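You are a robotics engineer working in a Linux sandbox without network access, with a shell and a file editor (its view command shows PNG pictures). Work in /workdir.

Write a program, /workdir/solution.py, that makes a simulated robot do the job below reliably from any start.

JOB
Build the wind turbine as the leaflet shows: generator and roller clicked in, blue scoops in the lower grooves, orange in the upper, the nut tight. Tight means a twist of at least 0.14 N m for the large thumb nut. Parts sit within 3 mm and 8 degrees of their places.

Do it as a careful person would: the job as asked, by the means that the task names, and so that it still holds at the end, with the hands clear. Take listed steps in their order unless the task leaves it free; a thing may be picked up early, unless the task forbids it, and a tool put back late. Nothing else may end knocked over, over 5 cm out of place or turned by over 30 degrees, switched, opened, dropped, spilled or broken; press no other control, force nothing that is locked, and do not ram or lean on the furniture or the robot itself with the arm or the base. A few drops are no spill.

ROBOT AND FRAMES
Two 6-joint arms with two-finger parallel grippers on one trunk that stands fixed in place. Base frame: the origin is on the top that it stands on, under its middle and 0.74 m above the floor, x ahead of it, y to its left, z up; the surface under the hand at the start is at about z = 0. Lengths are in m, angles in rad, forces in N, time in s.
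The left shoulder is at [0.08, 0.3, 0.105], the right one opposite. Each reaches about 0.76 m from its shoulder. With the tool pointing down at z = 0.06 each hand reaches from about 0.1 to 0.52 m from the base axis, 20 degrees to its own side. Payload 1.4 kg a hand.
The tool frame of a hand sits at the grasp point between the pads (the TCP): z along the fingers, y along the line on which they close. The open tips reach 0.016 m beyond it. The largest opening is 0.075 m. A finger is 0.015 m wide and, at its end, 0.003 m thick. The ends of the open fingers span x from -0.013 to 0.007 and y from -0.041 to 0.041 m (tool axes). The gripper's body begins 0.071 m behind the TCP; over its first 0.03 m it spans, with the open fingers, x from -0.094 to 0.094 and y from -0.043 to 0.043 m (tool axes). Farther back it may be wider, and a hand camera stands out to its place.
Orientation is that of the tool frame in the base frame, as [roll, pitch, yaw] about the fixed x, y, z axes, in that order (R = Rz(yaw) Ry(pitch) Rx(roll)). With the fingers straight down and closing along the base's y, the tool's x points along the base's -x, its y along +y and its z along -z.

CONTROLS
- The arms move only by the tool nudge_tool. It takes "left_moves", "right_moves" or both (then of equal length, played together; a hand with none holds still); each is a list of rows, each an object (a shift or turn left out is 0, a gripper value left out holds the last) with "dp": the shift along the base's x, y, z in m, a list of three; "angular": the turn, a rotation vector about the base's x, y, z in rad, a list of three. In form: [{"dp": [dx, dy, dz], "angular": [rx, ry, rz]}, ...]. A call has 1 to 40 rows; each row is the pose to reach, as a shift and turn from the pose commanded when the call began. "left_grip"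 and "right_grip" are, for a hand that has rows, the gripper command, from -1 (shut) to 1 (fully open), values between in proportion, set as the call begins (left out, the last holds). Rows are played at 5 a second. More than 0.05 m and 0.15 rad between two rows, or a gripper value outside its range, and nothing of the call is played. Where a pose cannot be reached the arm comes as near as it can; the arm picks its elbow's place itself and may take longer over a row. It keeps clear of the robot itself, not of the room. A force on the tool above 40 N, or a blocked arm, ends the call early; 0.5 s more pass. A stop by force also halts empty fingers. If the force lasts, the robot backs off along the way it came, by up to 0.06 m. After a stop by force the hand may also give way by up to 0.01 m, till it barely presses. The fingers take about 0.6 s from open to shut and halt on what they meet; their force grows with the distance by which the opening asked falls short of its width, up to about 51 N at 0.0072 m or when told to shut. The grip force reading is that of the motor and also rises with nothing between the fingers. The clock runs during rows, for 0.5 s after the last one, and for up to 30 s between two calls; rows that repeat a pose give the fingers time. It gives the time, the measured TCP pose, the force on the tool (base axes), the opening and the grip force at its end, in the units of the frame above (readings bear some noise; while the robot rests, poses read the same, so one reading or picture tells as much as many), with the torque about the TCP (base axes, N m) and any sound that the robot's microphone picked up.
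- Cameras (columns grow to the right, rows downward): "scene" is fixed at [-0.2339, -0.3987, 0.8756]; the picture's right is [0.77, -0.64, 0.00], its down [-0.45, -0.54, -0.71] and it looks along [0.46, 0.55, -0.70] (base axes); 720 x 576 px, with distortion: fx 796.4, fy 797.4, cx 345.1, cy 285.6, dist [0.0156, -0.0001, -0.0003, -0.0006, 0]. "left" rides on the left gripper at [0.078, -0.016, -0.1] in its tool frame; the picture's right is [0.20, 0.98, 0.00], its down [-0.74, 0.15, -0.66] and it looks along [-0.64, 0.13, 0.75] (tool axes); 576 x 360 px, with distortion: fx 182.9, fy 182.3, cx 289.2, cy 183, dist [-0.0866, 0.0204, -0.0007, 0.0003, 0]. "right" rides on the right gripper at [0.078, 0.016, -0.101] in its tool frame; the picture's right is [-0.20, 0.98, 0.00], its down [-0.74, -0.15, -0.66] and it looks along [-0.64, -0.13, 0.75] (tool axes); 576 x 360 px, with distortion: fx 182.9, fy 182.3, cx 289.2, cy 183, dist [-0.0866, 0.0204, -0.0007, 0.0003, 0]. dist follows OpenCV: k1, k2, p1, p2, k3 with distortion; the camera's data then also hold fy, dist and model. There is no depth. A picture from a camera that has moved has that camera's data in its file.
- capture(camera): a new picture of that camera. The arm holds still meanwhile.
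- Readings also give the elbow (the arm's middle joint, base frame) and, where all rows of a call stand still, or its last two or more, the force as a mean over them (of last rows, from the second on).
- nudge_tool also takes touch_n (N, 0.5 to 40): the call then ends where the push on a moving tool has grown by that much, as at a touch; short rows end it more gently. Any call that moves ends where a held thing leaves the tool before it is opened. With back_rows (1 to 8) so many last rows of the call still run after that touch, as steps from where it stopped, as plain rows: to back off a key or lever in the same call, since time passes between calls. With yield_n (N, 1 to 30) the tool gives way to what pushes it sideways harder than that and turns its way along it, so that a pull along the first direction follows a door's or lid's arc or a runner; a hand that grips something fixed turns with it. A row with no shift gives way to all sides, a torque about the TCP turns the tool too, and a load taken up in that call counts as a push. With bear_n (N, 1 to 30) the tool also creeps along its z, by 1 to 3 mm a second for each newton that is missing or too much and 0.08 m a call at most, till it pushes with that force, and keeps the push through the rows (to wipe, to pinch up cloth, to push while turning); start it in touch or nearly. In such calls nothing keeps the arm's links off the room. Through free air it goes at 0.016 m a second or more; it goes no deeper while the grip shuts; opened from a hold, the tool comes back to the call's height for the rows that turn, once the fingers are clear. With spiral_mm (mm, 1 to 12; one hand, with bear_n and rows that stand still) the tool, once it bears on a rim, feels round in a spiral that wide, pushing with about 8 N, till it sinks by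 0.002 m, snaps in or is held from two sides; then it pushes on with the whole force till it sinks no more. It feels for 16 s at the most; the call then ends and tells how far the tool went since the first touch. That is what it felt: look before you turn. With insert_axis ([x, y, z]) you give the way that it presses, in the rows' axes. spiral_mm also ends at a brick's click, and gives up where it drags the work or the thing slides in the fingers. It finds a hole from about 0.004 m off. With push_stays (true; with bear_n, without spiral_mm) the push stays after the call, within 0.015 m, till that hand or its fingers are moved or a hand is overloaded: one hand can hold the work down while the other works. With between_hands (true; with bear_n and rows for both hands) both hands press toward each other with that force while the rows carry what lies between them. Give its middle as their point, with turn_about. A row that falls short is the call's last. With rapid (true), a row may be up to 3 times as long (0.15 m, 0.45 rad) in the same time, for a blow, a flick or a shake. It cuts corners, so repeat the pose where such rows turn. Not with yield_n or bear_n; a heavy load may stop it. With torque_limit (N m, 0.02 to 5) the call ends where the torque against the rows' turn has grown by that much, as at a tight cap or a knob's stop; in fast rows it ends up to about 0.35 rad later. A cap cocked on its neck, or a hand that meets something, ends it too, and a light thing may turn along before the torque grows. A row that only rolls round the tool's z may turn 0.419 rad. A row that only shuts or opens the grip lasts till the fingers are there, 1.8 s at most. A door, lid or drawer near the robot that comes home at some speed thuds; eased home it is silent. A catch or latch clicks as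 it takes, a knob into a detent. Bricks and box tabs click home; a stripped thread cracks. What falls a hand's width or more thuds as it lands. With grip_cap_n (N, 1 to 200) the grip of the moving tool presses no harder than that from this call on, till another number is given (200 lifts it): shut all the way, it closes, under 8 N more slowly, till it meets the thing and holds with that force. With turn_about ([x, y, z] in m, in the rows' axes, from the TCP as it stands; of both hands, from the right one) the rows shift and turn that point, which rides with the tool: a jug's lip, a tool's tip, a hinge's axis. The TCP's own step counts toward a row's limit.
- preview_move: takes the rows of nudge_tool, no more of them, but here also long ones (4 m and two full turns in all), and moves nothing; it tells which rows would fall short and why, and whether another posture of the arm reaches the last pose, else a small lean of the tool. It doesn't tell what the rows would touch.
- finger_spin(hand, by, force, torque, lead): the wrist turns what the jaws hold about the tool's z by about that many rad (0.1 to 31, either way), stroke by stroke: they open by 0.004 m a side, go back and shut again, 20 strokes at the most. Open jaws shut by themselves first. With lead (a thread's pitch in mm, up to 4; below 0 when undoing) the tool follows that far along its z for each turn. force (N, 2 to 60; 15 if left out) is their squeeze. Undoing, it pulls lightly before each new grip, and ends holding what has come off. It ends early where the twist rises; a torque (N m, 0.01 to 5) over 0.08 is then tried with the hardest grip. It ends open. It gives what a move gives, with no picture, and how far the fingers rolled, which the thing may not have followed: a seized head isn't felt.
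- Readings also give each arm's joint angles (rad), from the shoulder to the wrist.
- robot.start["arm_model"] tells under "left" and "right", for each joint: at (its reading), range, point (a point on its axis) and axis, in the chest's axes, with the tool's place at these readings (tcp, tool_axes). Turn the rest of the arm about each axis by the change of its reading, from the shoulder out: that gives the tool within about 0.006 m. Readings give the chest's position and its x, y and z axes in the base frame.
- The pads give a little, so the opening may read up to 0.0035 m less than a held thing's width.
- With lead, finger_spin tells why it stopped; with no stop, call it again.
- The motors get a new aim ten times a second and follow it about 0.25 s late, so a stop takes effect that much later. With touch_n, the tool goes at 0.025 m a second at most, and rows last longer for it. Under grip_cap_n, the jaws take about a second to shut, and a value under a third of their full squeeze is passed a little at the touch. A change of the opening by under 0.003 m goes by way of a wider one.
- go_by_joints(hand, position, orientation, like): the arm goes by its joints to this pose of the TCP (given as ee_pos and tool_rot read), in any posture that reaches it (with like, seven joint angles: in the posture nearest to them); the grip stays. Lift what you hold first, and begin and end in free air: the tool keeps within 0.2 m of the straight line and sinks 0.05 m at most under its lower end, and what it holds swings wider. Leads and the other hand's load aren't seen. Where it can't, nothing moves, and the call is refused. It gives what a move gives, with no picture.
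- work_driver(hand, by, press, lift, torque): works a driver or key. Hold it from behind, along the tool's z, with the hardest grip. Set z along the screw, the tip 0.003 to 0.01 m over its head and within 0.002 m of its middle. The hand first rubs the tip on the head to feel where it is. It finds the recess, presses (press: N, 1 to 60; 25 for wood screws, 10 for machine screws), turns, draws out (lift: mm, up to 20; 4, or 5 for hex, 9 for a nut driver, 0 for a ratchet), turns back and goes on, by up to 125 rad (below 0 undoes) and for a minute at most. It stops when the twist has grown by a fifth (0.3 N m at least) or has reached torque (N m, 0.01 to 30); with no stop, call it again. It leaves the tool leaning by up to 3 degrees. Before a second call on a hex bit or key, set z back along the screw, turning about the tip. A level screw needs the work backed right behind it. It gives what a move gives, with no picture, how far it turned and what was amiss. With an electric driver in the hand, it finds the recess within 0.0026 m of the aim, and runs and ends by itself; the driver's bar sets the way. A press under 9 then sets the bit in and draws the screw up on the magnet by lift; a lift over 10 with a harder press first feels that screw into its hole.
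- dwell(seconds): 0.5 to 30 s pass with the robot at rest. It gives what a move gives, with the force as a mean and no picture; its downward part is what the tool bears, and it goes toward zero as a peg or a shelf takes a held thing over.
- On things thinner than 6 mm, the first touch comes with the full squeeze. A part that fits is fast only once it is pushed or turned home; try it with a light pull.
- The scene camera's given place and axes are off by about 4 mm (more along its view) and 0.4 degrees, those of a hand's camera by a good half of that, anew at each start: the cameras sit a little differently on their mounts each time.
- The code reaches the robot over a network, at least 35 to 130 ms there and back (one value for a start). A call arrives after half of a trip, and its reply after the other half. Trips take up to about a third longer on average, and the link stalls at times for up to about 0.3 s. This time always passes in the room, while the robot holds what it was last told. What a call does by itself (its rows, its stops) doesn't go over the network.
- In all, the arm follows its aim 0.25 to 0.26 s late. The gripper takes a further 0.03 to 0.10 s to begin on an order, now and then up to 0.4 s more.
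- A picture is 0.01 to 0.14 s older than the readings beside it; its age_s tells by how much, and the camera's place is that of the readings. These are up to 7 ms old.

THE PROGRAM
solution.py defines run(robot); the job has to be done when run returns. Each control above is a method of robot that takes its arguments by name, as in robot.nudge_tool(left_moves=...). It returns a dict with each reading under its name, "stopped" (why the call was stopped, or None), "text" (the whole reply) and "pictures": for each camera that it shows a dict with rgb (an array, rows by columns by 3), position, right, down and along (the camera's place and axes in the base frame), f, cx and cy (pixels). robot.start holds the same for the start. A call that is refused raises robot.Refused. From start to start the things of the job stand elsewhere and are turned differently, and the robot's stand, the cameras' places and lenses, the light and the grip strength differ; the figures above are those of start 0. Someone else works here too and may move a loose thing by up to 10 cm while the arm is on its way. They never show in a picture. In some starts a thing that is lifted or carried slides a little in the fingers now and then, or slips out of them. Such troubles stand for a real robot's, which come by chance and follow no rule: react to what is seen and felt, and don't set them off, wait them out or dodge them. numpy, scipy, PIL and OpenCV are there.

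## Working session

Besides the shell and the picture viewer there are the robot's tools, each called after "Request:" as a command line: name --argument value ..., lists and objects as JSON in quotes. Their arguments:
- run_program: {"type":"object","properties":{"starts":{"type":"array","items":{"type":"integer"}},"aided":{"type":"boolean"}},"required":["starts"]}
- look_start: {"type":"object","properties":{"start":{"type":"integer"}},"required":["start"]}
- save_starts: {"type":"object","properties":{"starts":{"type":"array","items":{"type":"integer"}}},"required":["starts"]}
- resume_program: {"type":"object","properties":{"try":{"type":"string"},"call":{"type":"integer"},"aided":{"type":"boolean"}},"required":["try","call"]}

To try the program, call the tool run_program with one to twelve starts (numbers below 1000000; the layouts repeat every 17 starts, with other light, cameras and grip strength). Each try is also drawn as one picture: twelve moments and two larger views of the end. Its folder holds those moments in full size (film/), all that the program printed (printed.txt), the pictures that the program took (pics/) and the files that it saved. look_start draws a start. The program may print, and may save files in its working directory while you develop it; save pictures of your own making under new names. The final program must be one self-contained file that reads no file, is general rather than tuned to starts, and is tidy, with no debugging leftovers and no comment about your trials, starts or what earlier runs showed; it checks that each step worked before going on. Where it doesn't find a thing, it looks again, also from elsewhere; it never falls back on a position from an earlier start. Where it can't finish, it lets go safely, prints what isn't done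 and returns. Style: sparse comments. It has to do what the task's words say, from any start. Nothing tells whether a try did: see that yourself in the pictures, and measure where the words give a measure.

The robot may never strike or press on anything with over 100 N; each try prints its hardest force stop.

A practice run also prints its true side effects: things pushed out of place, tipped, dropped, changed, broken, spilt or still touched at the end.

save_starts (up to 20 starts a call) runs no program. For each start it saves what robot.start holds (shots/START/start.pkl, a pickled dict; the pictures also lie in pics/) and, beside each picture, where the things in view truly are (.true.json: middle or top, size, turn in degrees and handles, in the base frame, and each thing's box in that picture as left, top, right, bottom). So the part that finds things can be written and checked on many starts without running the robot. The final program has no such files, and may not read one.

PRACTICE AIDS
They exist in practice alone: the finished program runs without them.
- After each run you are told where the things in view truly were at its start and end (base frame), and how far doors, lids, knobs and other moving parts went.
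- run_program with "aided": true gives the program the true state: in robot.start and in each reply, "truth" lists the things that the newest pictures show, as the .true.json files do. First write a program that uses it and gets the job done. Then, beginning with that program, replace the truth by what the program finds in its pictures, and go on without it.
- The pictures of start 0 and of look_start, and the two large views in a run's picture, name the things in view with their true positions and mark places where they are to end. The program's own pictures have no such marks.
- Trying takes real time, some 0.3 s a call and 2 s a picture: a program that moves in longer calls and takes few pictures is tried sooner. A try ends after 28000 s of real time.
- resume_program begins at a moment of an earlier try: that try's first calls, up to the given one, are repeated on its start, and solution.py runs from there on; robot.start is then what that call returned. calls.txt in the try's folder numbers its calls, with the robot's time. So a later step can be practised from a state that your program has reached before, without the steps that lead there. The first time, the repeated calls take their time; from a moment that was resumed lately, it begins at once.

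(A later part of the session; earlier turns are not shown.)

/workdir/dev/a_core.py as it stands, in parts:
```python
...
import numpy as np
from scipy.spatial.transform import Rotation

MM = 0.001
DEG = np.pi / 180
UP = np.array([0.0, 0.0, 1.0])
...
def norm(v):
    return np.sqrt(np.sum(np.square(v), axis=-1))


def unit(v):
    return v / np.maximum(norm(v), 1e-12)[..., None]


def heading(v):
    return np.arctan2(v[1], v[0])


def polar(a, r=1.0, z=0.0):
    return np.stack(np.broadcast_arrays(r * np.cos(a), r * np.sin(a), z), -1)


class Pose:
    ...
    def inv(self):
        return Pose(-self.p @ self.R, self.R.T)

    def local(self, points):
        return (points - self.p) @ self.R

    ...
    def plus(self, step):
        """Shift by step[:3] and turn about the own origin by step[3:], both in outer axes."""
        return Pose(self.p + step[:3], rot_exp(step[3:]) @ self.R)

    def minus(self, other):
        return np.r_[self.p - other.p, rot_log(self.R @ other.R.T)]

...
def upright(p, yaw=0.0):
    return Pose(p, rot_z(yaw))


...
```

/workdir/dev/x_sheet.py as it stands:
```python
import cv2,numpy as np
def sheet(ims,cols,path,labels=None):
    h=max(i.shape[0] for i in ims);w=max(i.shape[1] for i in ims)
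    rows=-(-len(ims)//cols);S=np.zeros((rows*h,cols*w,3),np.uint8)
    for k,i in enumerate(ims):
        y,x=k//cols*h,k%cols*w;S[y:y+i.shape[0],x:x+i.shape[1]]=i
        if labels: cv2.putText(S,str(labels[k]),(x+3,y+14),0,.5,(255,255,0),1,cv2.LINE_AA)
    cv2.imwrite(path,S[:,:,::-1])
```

View /workdir/tmp/a.png

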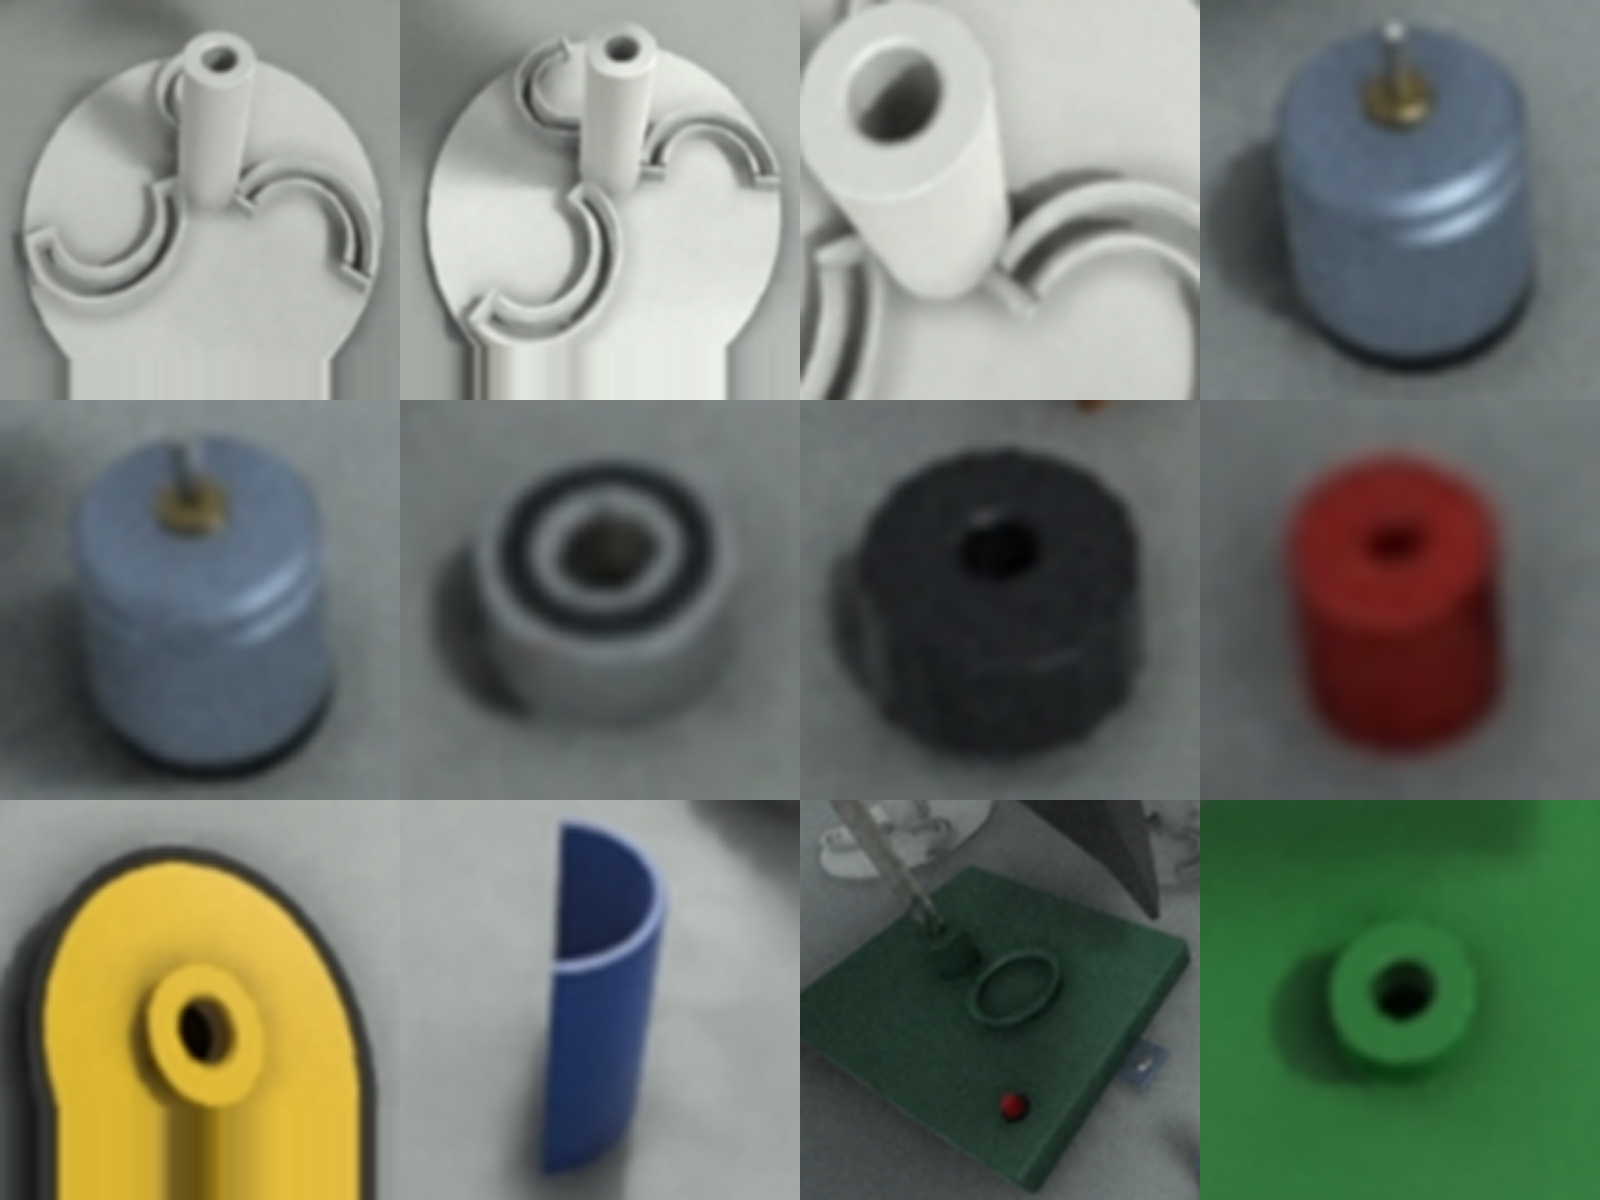

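View /workdir/tmp/b.png

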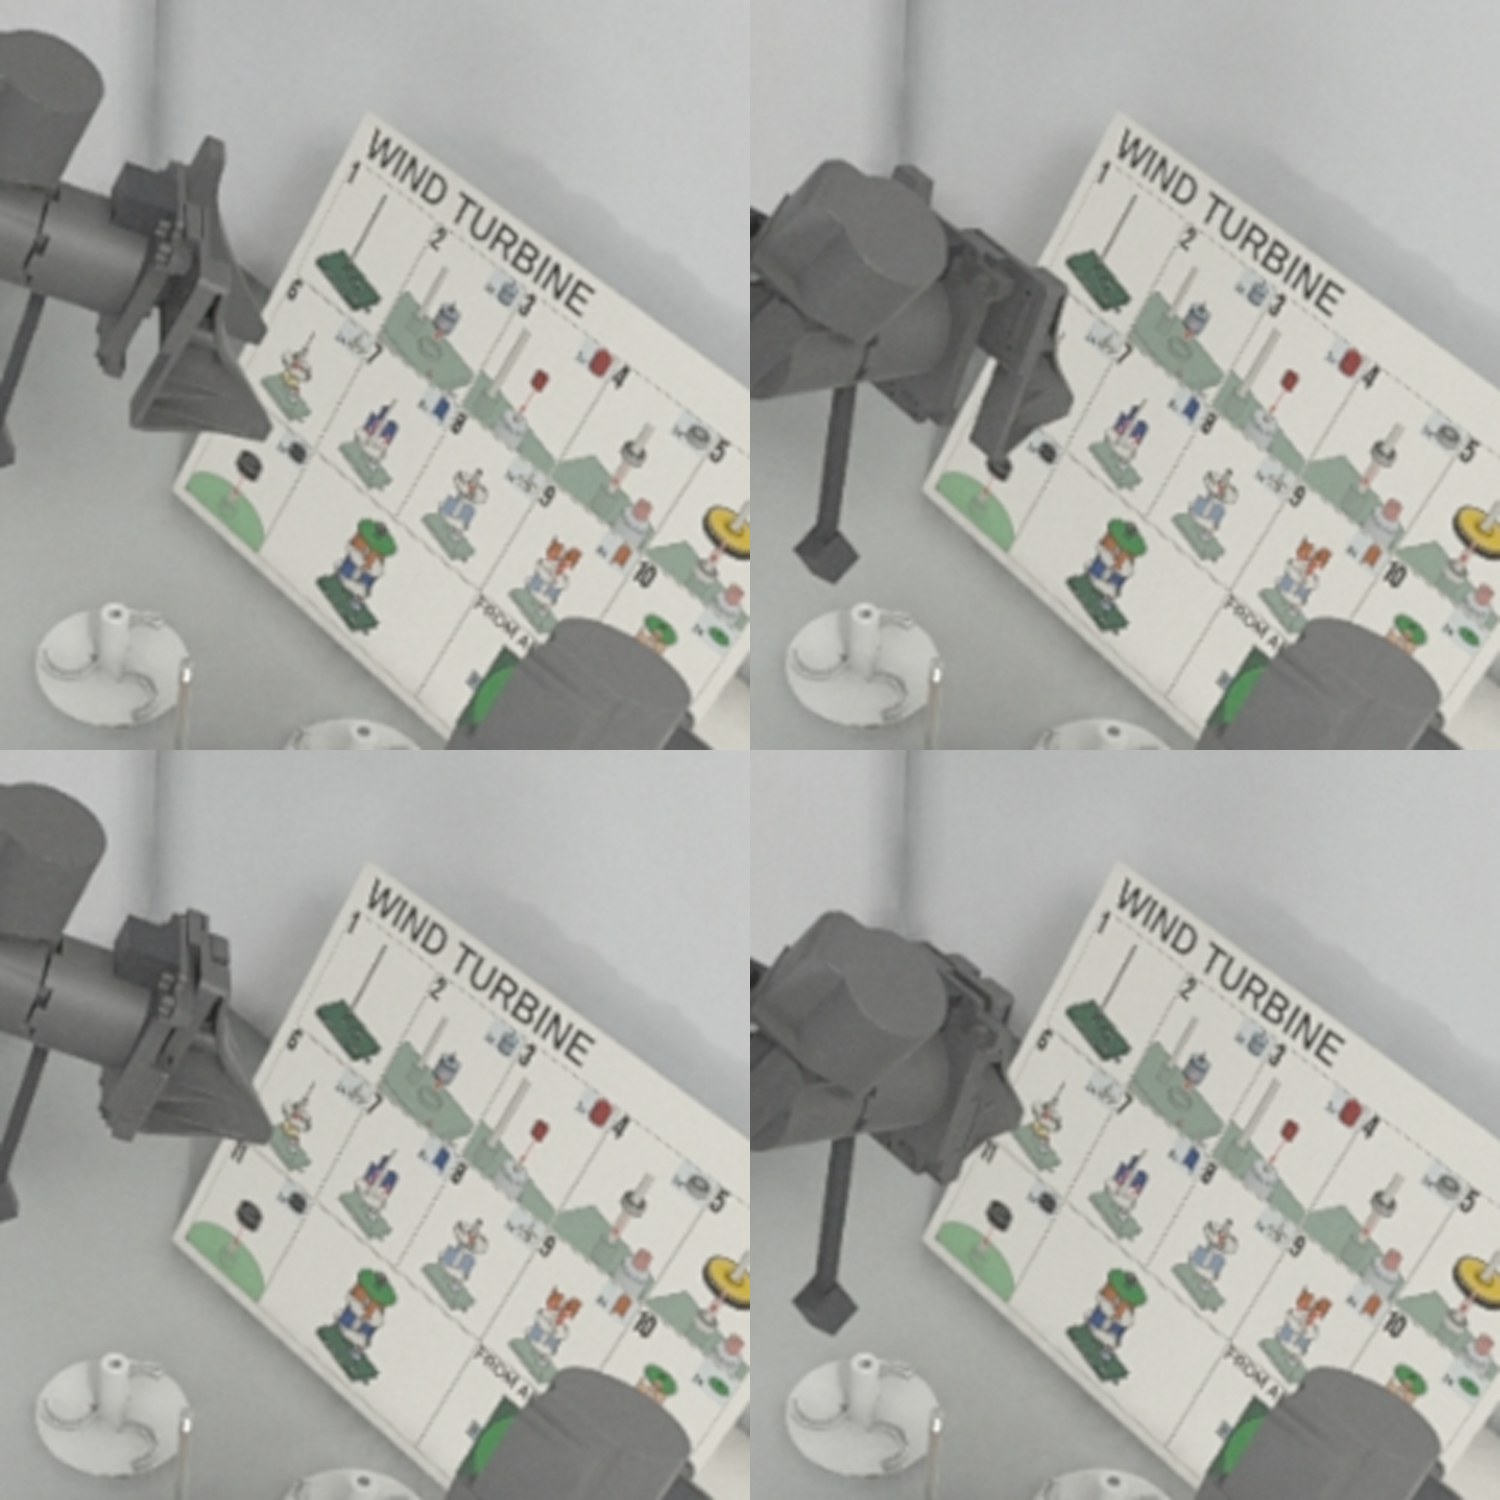

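```bash
cd /workdir && cat > tmp/m.py <<'EOF'
import sys;sys.path.insert(0,'dev')
from a_core import *
import pickle
np.set_printoptions(precision=1,suppress=True)
d=pickle.load(open('shots/0/start.pkl','rb'));p=d['pictures']['scene']
R=np.array([p['right'],p['down'],p['along']])
def ray(u,v):
    u=(u+.5)/3.5-.5+235;v=(v+.5)/3.5-.5+180
    return np.array([(u-p['cx'])/p['f'],(v-p['cy'])/p['fy'],1])@R
def bp(u,v,z):
    r=ray(u,v);return (p['position']+r*(z/1000-p['position'][2])/r[2])*1000
print('plate top',bp(398,274,56),bp(867,341,56))
print('bottom near',bp(697,771,0))
for z in (10,12,14,16): print(z,bp(697,742,z))
z=14
for n,u,v in (('left',462,545),('far',634,438),('right',871,624),('led',699,703),('ring',701,610),('boss',640,560)): print(n,bp(u,v,z))
for z in (30,34,38): print('bosstop',z,bp(643,528,z))
for z in (170,180,190,200): print('top',z,bp(672,236,z))
EOF
python3 tmp/m.py
```

```text
plate top [346.1 286.6  56. ] [471.9 126.4  56. ]
bottom near [289.9  37.8  -0. ]
10 [293.9  42.9  10. ]
12 [292.7  41.9  12. ]
14 [291.5  40.9  14. ]
16 [290.2  39.8  16. ]
left [288.9 177.2  14. ]
far [386.5 176.3  14. ]
right [387.6  38.6  14. ]
led [305.6  54.2  14. ]
ring [340.1  88.1  14. ]
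boss [339.9 123.7  14. ]
bosstop 30 [342.3 125.9  30. ]
bosstop 34 [339.5 123.4  34. ]
bosstop 38 [336.8 120.9  38. ]
top 170 [359.3 140.7 170. ]
top 180 [350.8 133.1 180. ]
top 190 [342.4 125.5 190. ]
top 200 [334.  117.8 200. ]
```

```bash
cd /workdir && cat > dev/b_shapes.py <<'EOF'
from a_core import *


# ------------------------------------------------------------------ shapes

COLOURS = {
    'table': (140, 140, 140), 'pine': (52, 92, 70), 'green': (45, 120, 50), 'blue': (40, 70, 145),
    'orange': (180, 92, 35), 'yellow': (210, 172, 42), 'red': (150, 35, 30), 'black': (38, 38, 38),
    'white': (190, 190, 190), 'slate': (105, 122, 145), 'steel': (130, 130, 130), 'brass': (140, 120, 70),
    'finger': (55, 55, 55), 'hole': (45, 45, 45),
}
PAINT = {name: i for i, name in enumerate(COLOURS)}
OPPONENT = np.array([[1 / 3, 1 / 3, 1 / 3], [0.7071, -0.7071, 0], [0.4082, 0.4082, -0.8165]], np.float32)
SHADES = np.array(list(COLOURS.values())) @ OPPONENT.T


class Round:
    """Upright cylinder, tube or half tube (mm). Its edges: T top, B bottom, t and b inner, S sides, E ends."""

    def __init__(self, paint, radius, z0, z1, edges='', bore=0.0, at=(0, 0), facing=None):
        self.paint, self.edges, self.facing = PAINT[paint], edges, facing
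        self.radius, self.bore, self.z0, self.z1 = radius * MM, bore * MM, z0 * MM, z1 * MM
        self.at = np.array([at[0], at[1], 0]) * MM
        self.corners = self.at + np.array([[-self.radius, -self.radius, self.z0], [self.radius, self.radius, self.z1]])

    def covers(self, x, y):
        return True if self.facing is None else x * np.cos(self.facing) + y * np.sin(self.facing) >= 0

    def depth(self, eye, rays):
        ex, ey, ez = eye - self.at
        dx, dy, dz = rays.T
        a, b = dx * dx + dy * dy + 1e-12, ex * dx + ey * dy
        t = ((self.z1 if ez > self.z0 else self.z0) - ez) / (dz + 1e-12)
        x, y = ex + t * dx, ey + t * dy
        rr = x * x + y * y
        best = np.where((rr <= self.radius ** 2) & (rr >= self.bore ** 2) & (t > 0) & self.covers(x, y), t, np.inf)
        for r in (self.radius, self.bore) if self.bore else (self.radius,):
            disc = b * b - a * (ex * ex + ey * ey - r * r)
            root = np.sqrt(np.abs(disc))
            for sign in (-1, 1) if self.bore else (-1,):
                t = (sign * root - b) / a
                z = ez + t * dz
                hit = (disc > 0) & (t > 0) & (t < best) & (z >= self.z0) & (z <= self.z1)
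                best = np.where(hit & self.covers(ex + t * dx, ey + t * dy), t, best)
        return best

    def curves(self, eye, step):
        """Edges as (points, tangents, directions out of the solid)."""
        span = 2 * np.pi if self.facing is None else np.pi
        for key, r, z, out, up in (('T', self.radius, self.z1, 1, 1), ('B', self.radius, self.z0, 1, 0),
                                   ('t', self.bore, self.z1, -1, 1), ('b', self.bore, self.z0, -1, 0)):
            if key in self.edges:
                a = (self.facing or 0) + span * (spread(r * span, step, 10) - 0.5)
                yield self.at + polar(a, r, z), polar(a + np.pi / 2), polar(a, out, up)
        posts = []
        away = np.hypot(*(eye - self.at)[:2])
        if 'S' in self.edges and away > self.radius:
            for a in heading(eye - self.at) + np.arccos(self.radius / away) * np.array([-1, 1]):
                if self.covers(np.cos(a), np.sin(a)):
                    posts.append((polar(a, self.radius), polar(a)))
        if 'E' in self.edges:
            for a in self.facing + np.array([-np.pi, np.pi]) / 2:
                posts += [(polar(a, r), polar(a, out) - polar(self.facing))
                          for r, out in ((self.radius, 1), (self.bore, -1))]
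        for foot, out in posts:
            yield straight(self.at + foot + self.z0 * UP, self.at + foot + self.z1 * UP, out, step)


class Block:
    """Convex solid given by its corners (mm)."""

    def __init__(self, paint, corners, edges=False):
        self.paint, self.corners, self.edges = PAINT[paint], np.array(list(corners)) * MM, edges
        self.planes = np.unique(ConvexHull(self.corners).equations.round(7), axis=0)

    def depth(self, eye, rays):
        rate = rays @ self.planes[:, :3].T + 1e-12
        t = -(self.planes[:, :3] @ eye + self.planes[:, 3]) / rate
        enter, leave = np.where(rate < 0, t, -np.inf).max(1), np.where(rate > 0, t, np.inf).min(1)
        return np.where((enter < leave) & (enter > 0), enter, np.inf)

    def curves(self, eye, step):
        for a, b in itertools.combinations(self.corners if self.edges else (), 2):
            if np.count_nonzero(a - b) == 1:
                yield straight(a, b, np.sign(np.round(a + b - 2 * self.corners.mean(0), 6)), step)


def spread(length, step, least):
    n = int(np.clip(length / step, least, 70))
    return (np.arange(n) + 0.5) / n


def straight(a, b, out, step):
    s = spread(norm(b - a), step, 1)[:, None]
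    return a + s * (b - a), np.tile(unit(b - a), (len(s), 1)), np.tile(out, (len(s), 1))


def box(paint, xs, ys, zs, edges=False):
    return Block(paint, itertools.product(xs, ys, zs), edges)


class Shape:
    def __init__(self, *solids):
        self.solids = solids
        corners = np.vstack([s.corners for s in solids])
        self.middle = (corners.min(0) + corners.max(0)) / 2
        self.size = norm(corners - self.middle).max()
        self.radius, self.height = corners[:, 0].max(), corners[:, 2].max()


DIM = dict(
    bx0=-55, bx1=85, by=50, bz=16, boss_r=8, boss_z=36, shaft_r=4, shaft_z=195, sock_x=35, sock_r=17, sock_b=14.5,
    sock_z=20, led_x=70, led_y=-35, led_r=2.8, led_z=24,
    gen_r=14, gen_z=24, gen_foot=2, col_r=3.5, col_z=26, pin_r=1.2, pin_z=35,
    rol_r=7, rol_z=12, rol_h=1.8,
    bea_r=11, bea_z=8, seal_o=9, seal_i=6.5, bea_h=4.5,
    whe_r=28, whe_z=8, whe_y=25, whe_yz=8.5, whe_hub=9, whe_top=13, whe_h=4.5,
    pla_r=52, pla_z=3, hub_r=9, hub_z=56, pla_h=4.5, gro_c=30, gro_a=0, gro_z=8, gro_o=20, gro_i=14,
    sco_r=18, sco_i=16, sco_z=52,
    dis_r=52, dis_z=3, dis_hub=9, dis_top=14, dis_h=4.5,
    nut_r=15, nut_z=15, nut_h=4)


def make_shapes(D):
    d = type('D', (), D)
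    def scoop(paint):
        return Shape(Round(paint, d.sco_r, 0, d.sco_z, 'TBtbSE', d.sco_i, facing=0))
    return {
        'base': Shape(box('pine', (d.bx0, d.bx1), (-d.by, d.by), (0, d.bz), True), Round('pine', d.boss_r, d.bz, d.boss_z),
                      Round('steel', d.shaft_r, d.boss_z, d.shaft_z, 'ST'),
                      Round('pine', d.sock_r, d.bz, d.sock_z, '', d.sock_b, (d.sock_x, 0)),
                      Round('red', d.led_r, d.bz, d.led_z, 'S', at=(d.led_x, d.led_y))),
        'generator': Shape(Round('black', d.gen_r - .1, 0, d.gen_foot), Round('slate', d.gen_r, d.gen_foot, d.gen_z, 'TBS'),
                           Round('brass', d.col_r, d.gen_z, d.col_z, 'TB'), Round('steel', d.pin_r, d.col_z, d.pin_z)),
        'roller': Shape(Round('red', d.rol_r, 0, d.rol_z, 'TBS'), Round('hole', d.rol_h, 1, d.rol_z + .05, 'T')),
        'bearing': Shape(Round('steel', d.bea_r, 0, d.bea_z), Round('black', d.seal_o, 1, d.bea_z + .05, 'Tt', d.seal_i),
                         Round('hole', d.bea_h, 1, d.bea_z + .05)),
        'wheel': Shape(Round('black', d.whe_r, 0, d.whe_z, 'TBS'), Round('yellow', d.whe_y, 1, d.whe_yz, 'T'),
                       Round('yellow', d.whe_hub, 1, d.whe_top), Round('hole', d.whe_h, 1, d.whe_top + .05, 'T')),
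        'plate': Shape(Round('white', d.pla_r, 0, d.pla_z, 'TB'), Round('white', d.hub_r, 0, d.hub_z, 'TS'),
                       Round('hole', d.pla_h, 1, d.hub_z + .05, 'T')),
        'blue': scoop('blue'), 'orange': scoop('orange'),
        'disc': Shape(Round('green', d.dis_r, 0, d.dis_z, 'TB'), Round('green', d.dis_hub, 0, d.dis_top, 'TS'),
                      Round('hole', d.dis_h, 1, d.dis_top + .05, 'T')),
        'nut': Shape(Round('black', d.nut_r, 0, d.nut_z, 'TBS')),
    }


SHAPES = make_shapes(DIM)
FINGER = [(5, 0, 7), (-5, 0, 7), (5, 4, 7), (-5, 4, 7), (8, 0, -20), (8, 12, -20), (-22, 0, -20),
          (8, 0, -72), (8, 38, -72), (-60, 0, -72), (-60, 30, -72)]
FINGERS = [Shape(Block('finger', np.array(FINGER) * (1, side, 1))) for side in (1, -1)]
PALM = Shape(box('finger', (-94, 8), (-50, 50), (-200, -66)))
EOF
sed -i 's/^from scipy.spatial.transform import Rotation/from scipy.spatial import ConvexHull\nfrom scipy.spatial.transform import Rotation/' dev/a_core.py
cat > dev/c_vision.py <<'EOF'
from b_shapes import *


# ------------------------------------------------------------------ vision

class Node:
    """A frame within its parent's frame, with what was known of it before the present fit."""

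    def __init__(self, pose, cov=None, parent=None, shape=None):
        self.parent, self.shape = parent, shape
        self.assume(pose, cov)

    def assume(self, pose, cov):
        self.pose = self.prior = pose
        self.cov = self.prior_cov = cov

    @property
    def world(self):
        return self.parent.world @ self.pose if self.parent else self.pose

    def chain(self):
        return [self] + (self.parent.chain() if self.parent else [])


def doubt(xy, z=0.01, lean=0.01, yaw=0.01):
    """Covariance of a pose from standard deviations in mm and degrees."""
    return np.diag(np.square([xy * MM, xy * MM, z * MM, lean * DEG, lean * DEG, yaw * DEG]))


def camera_pose(picture):
    u, _, vt = np.linalg.svd(np.array([picture['right'], picture['down'], picture['along']]).T)
    return Pose(picture['position'], u @ vt)


class View:
    """A white-balanced picture in opponent colours, with its lens and its camera's frame."""

    def __init__(self, picture, node):
        self.node = node
        self.focal = np.array([picture['f'], picture.get('fy', picture['f'])])
        self.centre = np.array([picture['cx'], picture['cy']])
        self.dist = np.array(picture.get('dist', np.zeros(5)), float)
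        rgb = np.asarray(picture['rgb'], np.float32)
        coarse = cv2.resize(rgb, None, fx=0.125, fy=0.125, interpolation=cv2.INTER_AREA).reshape(-1, 3)
        coarse = coarse[coarse.mean(1) >= 0.7 * np.percentile(coarse.mean(1), 70)]
        tint = np.median(coarse / (coarse.mean(1, keepdims=True) + 1e-3), axis=0)
        self.image = cv2.transform(rgb, OPPONENT * np.float32(140 / np.median(coarse.mean(1)) / tint))
        self.limits = np.array(rgb.shape[1::-1]) - 1

    def project(self, points):
        q = self.node.world.local(points)
        z = np.maximum(q[..., 2], 0.3 * norm(q) + 1e-9)
        x, y = q[..., 0] / z, q[..., 1] / z
        k1, k2, p1, p2, k3 = self.dist
        rr = x * x + y * y
        k = 1 + rr * (k1 + rr * (k2 + rr * k3))
        return np.stack([x * k + 2 * p1 * x * y + p2 * (rr + 2 * x * x),
                         y * k + p1 * (rr + 2 * y * y) + 2 * p2 * x * y], -1) * self.focal + self.centre

    def rays(self, pixels):
        flat = cv2.undistortPointsIter(((pixels - self.centre) / self.focal).reshape(-1, 1, 2), np.eye(3), self.dist,
                                       None, None, (cv2.TERM_CRITERIA_COUNT, 12, 0))[:, 0]
        return unit(np.c_[flat, np.ones(len(flat))]) @ self.node.world.R.T

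    def inside(self, pixels, margin=2.0):
        return np.all((pixels >= margin) & (pixels <= self.limits - margin), axis=-1)

    def scale(self, point):
        """Length that one pixel covers at this point."""
        return max(self.node.world.local(point)[2], 0.03) / self.focal[0]


def sample(image, pixels, method=cv2.INTER_LINEAR):
    flat = np.asarray(pixels, np.float32).reshape(-1, 2)
    padded = np.zeros((len(flat) // 1024 + 1, 1024, 2), np.float32)
    padded.reshape(-1, 2)[:len(flat)] = flat
    values = cv2.remap(image, padded, None, method, borderMode=cv2.BORDER_REPLICATE)
    return values.reshape(-1, *image.shape[2:])[:len(flat)].reshape(pixels.shape[:-1] + image.shape[2:])


def cast(things, eye, rays):
    """Distance to the first of the things that each ray meets, and the paint there."""
    depth, paint = np.full(len(rays), np.inf), np.zeros(len(rays), int)
    for thing in things:
        pose = thing.world
        middle = pose(thing.shape.middle) - eye
        along = np.maximum(rays @ middle, 0)
        near = np.flatnonzero(middle @ middle - along ** 2 < thing.shape.size ** 2)
        own_eye, own_rays = pose.local(eye), rays[near] @ pose.R
        for solid in thing.shape.solids if len(near) else ():
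            t = solid.depth(own_eye, own_rays)
            closer = t < depth[near]
            depth[near[closer]], paint[near[closer]] = t[closer], solid.paint
    return depth, paint


class Outline:
    """The visible edges of a thing in a view, each with the likeliest steps in colour across it."""

    def __init__(self, view, thing, scene, reach):
        self.view, self.thing, self.count, self.found = view, thing, 0, 0
        pose, eye = thing.world, view.node.world.p
        step = 3 * view.scale(pose(thing.shape.middle))
        curves = [c for solid in thing.shape.solids for c in solid.curves(pose.local(eye), step)]
        points, tangents, outs = (np.vstack(part) for part in zip(*curves))
        pixels = view.project(pose(points))
        keep = np.flatnonzero(view.inside(pixels, 3))
        sight = pose(points[keep] + 0.2 * MM * outs[keep]) - eye
        keep = keep[cast(scene, eye, unit(sight))[0] > norm(sight) - 0.1 * MM]
        if not len(keep):
            return
        pixels = pixels[keep]
        along = unit(view.project(pose(points[keep] + 0.1 * MM * tangents[keep])) - pixels)
        across = along[:, ::-1] * (1, -1)
        paints = cast(scene, eye, view.rays(np.vstack([pixels - across, pixels + across])))[1].reshape(2, -1)
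        change = SHADES[paints[1]] - SHADES[paints[0]]
        coloured = norm(change[:, 1:]) > 20
        shiny = (paints == PAINT['steel']).any(0) & (np.abs(change[:, 0]) < 65) & ~coloured
        good = (paints[0] != paints[1]) & (coloured | shiny | (np.abs(change[:, 0]) > 30))
        good &= (paints != PAINT['finger']).all(0) | (thing.parent is not None)
        if not good.any():
            return
        change[shiny, 0] = 45
        probe = change * np.where(coloured[:, None], (0.01, 1, 1), (1, 0, 0))
        probe = (probe / np.maximum(np.sum(probe * change, 1, keepdims=True), 1))[good]
        self.index = keep[good]
        self.points, self.across, self.count = points[keep[good]], across[good], int(good.sum())
        offsets = np.arange(-reach - 1, reach + 1.01, 0.5)
        grid = pixels[good, None] + offsets[:, None] * self.across[:, None]
        strip = sample(view.image, grid + np.array([-1, 0, 1])[:, None, None, None] * along[good, None], cv2.INTER_CUBIC)
        profile = np.einsum('nkc,nc->nk', strip.mean(0), probe)
        slope = (profile[:, 3:] + profile[:, 2:-1] - profile[:, 1:-2] - profile[:, :-3]) / 2
        slope = np.where(shiny[good, None], np.abs(slope), slope)
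        before, here, after = slope[:, :-2], slope[:, 1:-1], slope[:, 2:]
        strength = np.where((here >= before) & (here > after) & (here > 0.06), here, 0)
        where = offsets[2:-3] + 0.25 + 0.25 * (after - before) / np.maximum(2 * here - before - after, 1e-6)
        best = np.argsort(-strength, axis=1)[:, :3]
        strength = np.take_along_axis(strength, best, 1)
        self.strength = strength / np.maximum(strength[:, :1], 0.2)
        self.steps = np.take_along_axis(where, best, 1) + np.sum(pixels[good] * self.across, 1, keepdims=True)

    def misfit(self, slack):
        """World points, their misses (pixels), weights, and the misses' gradients."""
        points = self.thing.world(self.points)
        seen = np.sum(self.view.project(points + 1e-5 * np.eye(4, 3)[:, None]) * self.across, -1)
        misses = seen[3][:, None] - self.steps
        trust = self.strength ** 2 / (1 + (misses / slack) ** 2) ** 2
        rows, pick = np.arange(self.count), trust.argmax(1)
        self.miss, self.weight = misses[rows, pick], trust[rows, pick]
        self.found = int(np.sum((np.abs(self.miss) < 1.0) & (self.weight > 0)))
        return points, self.miss, self.weight, (seen[:3] - seen[3]).T / 1e-5


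EDGE_NOISE = 0.5
OUTLINE_NOISE = 0.15


def normal_equations(outlines, free, slack):
    H, g = np.zeros((6 * len(free), 6 * len(free))), np.zeros(6 * len(free))
    for outline in outlines:
        points, miss, weight, gradient = outline.misfit(slack)
        columns, blocks = [], []
        moved, viewing = outline.thing.chain(), outline.view.node.chain()
        for i, node in enumerate(free):
            sign = (node in moved) - (node in viewing)
            if sign:
                axes = node.parent.world.R if node.parent else np.eye(3)
                blocks += [sign * gradient @ axes, sign * np.cross(points - node.world.p, gradient) @ axes]
                columns += range(6 * i, 6 * i + 6)
        J = np.hstack(blocks + [miss[:, None], outline.across])
        A = J.T @ (J * weight[:, None]) / EDGE_NOISE ** 2
        # A whole outline may lie a little off in its picture; that shift is eliminated here.
        A = A[:-2, :-2] - A[:-2, -2:] @ np.linalg.solve(A[-2:, -2:] + np.eye(2) / OUTLINE_NOISE ** 2, A[-2:, :-2])
        H[np.ix_(columns, columns)] += A[:-1, :-1]
        g[columns] += A[:-1, -1]
    return H, g


def fit(sightings, free, reaches=(6, 3, 2)):
    """Moves the free frames till the outlines match. A sighting is (view, things to match, things in view)."""
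    outlines = []
    for reach in reaches:
        outlines = [Outline(view, thing, scene, reach) for view, things, scene in sightings for thing in things]
        outlines = [o for o in outlines if o.count]
        for slack in (0.7, 0.45, 0.3):
            H, g = normal_equations(outlines, free, max(slack * reach, 0.9))
            for i, node in enumerate(free):
                own, firmness = slice(6 * i, 6 * i + 6), np.linalg.inv(node.prior_cov)
                H[own, own] += firmness
                g[own] += firmness @ node.pose.minus(node.prior)
            cov = np.linalg.inv(H)
            for i, (node, step) in enumerate(zip(free, (-cov @ g).reshape(-1, 6))):
                node.pose, node.cov = node.pose.plus(step), cov[6 * i:6 * i + 6, 6 * i:6 * i + 6]
    return outlines


def gripper_nodes(tool, gap):
    return [Node(Pose((0, side * gap / 2, 0)), parent=tool, shape=shape)
            for side, shape in zip((1, -1, 0), FINGERS + [PALM])]
EOF
cat > dev/x_util.py <<'EOF'
import sys,pickle,time
sys.path.insert(0,'/workdir/dev')
from c_vision import *
from x_sheet import sheet
np.set_printoptions(precision=2,suppress=True,linewidth=200)
KIND={'ball bearing':'bearing','drive wheel':'wheel','rotor plate':'plate','blue scoop':'blue','orange scoop':'orange','rotor disc':'disc','generator':'generator','drive roller':'roller','large thumb nut':'nut'}
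def true_pose(t):
    k=KIND[t['name']];yaw=t['yaw']*DEG;p=np.array([*t['centre'][:2],t['foot_top_z'][0]])
    if k in('blue','orange'):
        yaw+=np.pi/2;p=p-polar(yaw,.009)
    return upright(p,yaw)
def true_nodes(truth):
    out=[]
    for t in truth:
        if t['name'] in KIND:
            k=KIND[t['name']];n=Node(true_pose(t),doubt(.3,yaw=.3),shape=SHAPES[k]);n.kind=k;out.append(n)
    return out
def read_pose(r,h): return Pose(r[h+'_ee_pos'],Rotation.from_euler('xyz',r[h+'_tool_rot']).as_matrix())
def rgb_of(view): return np.clip(cv2.transform(view.image,np.linalg.inv(OPPONENT)),0,255).astype(np.uint8)
def overlay(view,outlines,z=2,crop=None):
    im=rgb_of(view);x0=y0=0
    if crop is not None:
        x0,y0,x1,y1=[int(v) for v in crop];x0=max(x0,0);y0=max(y0,0);im=im[y0:y1,x0:x1]
    im=cv2.resize(im,None,fx=z,fy=z,interpolation=cv2.INTER_CUBIC)
    for o in outlines:
        if o.view is not view or not o.count: continue
        pts,miss,w,_=o.misfit(1)
        for p,m,ww in zip((view.project(pts)-(x0,y0)+.5)*z-.5,miss,w):
            if abs(p).max()<1e4: cv2.circle(im,(int(p[0]*16),int(p[1]*16)),12,(0,255,0) if abs(m)<1 and ww>0 else (255,0,255),-1,cv2.LINE_AA,4)
    return im
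EOF
cat > tmp/t1.py <<'EOF'
import sys;sys.path.insert(0,'dev')
from x_util import *
log=pickle.load(open('runs/006_start3/log.pkl','rb'))
things=true_nodes(log[0]['truth'])
cam=Node(camera_pose(log[0]['pic']),doubt(5,5,.5,.5));v=View(log[0]['pic'],cam)
t=time.time();o=fit([(v,things,things)],[cam],(10,5,2));print(time.time()-t,cam.pose.minus(cam.prior)*1000)
r=v.rays(np.array([[386,317.]]))[0];p=cam.pose.p+r*(.016-cam.pose.p[2])/r[2];print(p*1000)
base=Node(upright([p[0],p[1],0],-np.pi/2),doubt(10,yaw=5),shape=SHAPES['base']);things.append(base)
o=fit([(v,things,things)],[cam,base],(8,4,2));print(base.pose.p*1000,base.pose.yaw/DEG)
ims=[overlay(v,o,3,(240,200,624,440))]
things=true_nodes(log[1]['truth'])+[base]
for i in (8,26,35):
    c=Node(camera_pose(log[i]['pic']),doubt(8,8,4,4));v=View(log[i]['pic'],c)
    h=log[i]['cam'];sc=things+gripper_nodes(Node(read_pose(log[i]['read'],h)),.075)
    ims.append(overlay(v,[Outline(v,t,sc,3) for t in things]))
sheet(ims,2,'tmp/a.png')
EOF
python3 tmp/t1.py
```

```text
0.10113143920898438 [ 1.82 -1.86 -2.23 -3.28 -1.67  2.03]
[300.78  35.14  16.  ]
[293.67  23.72  -0.  ] -89.82889346010238
```

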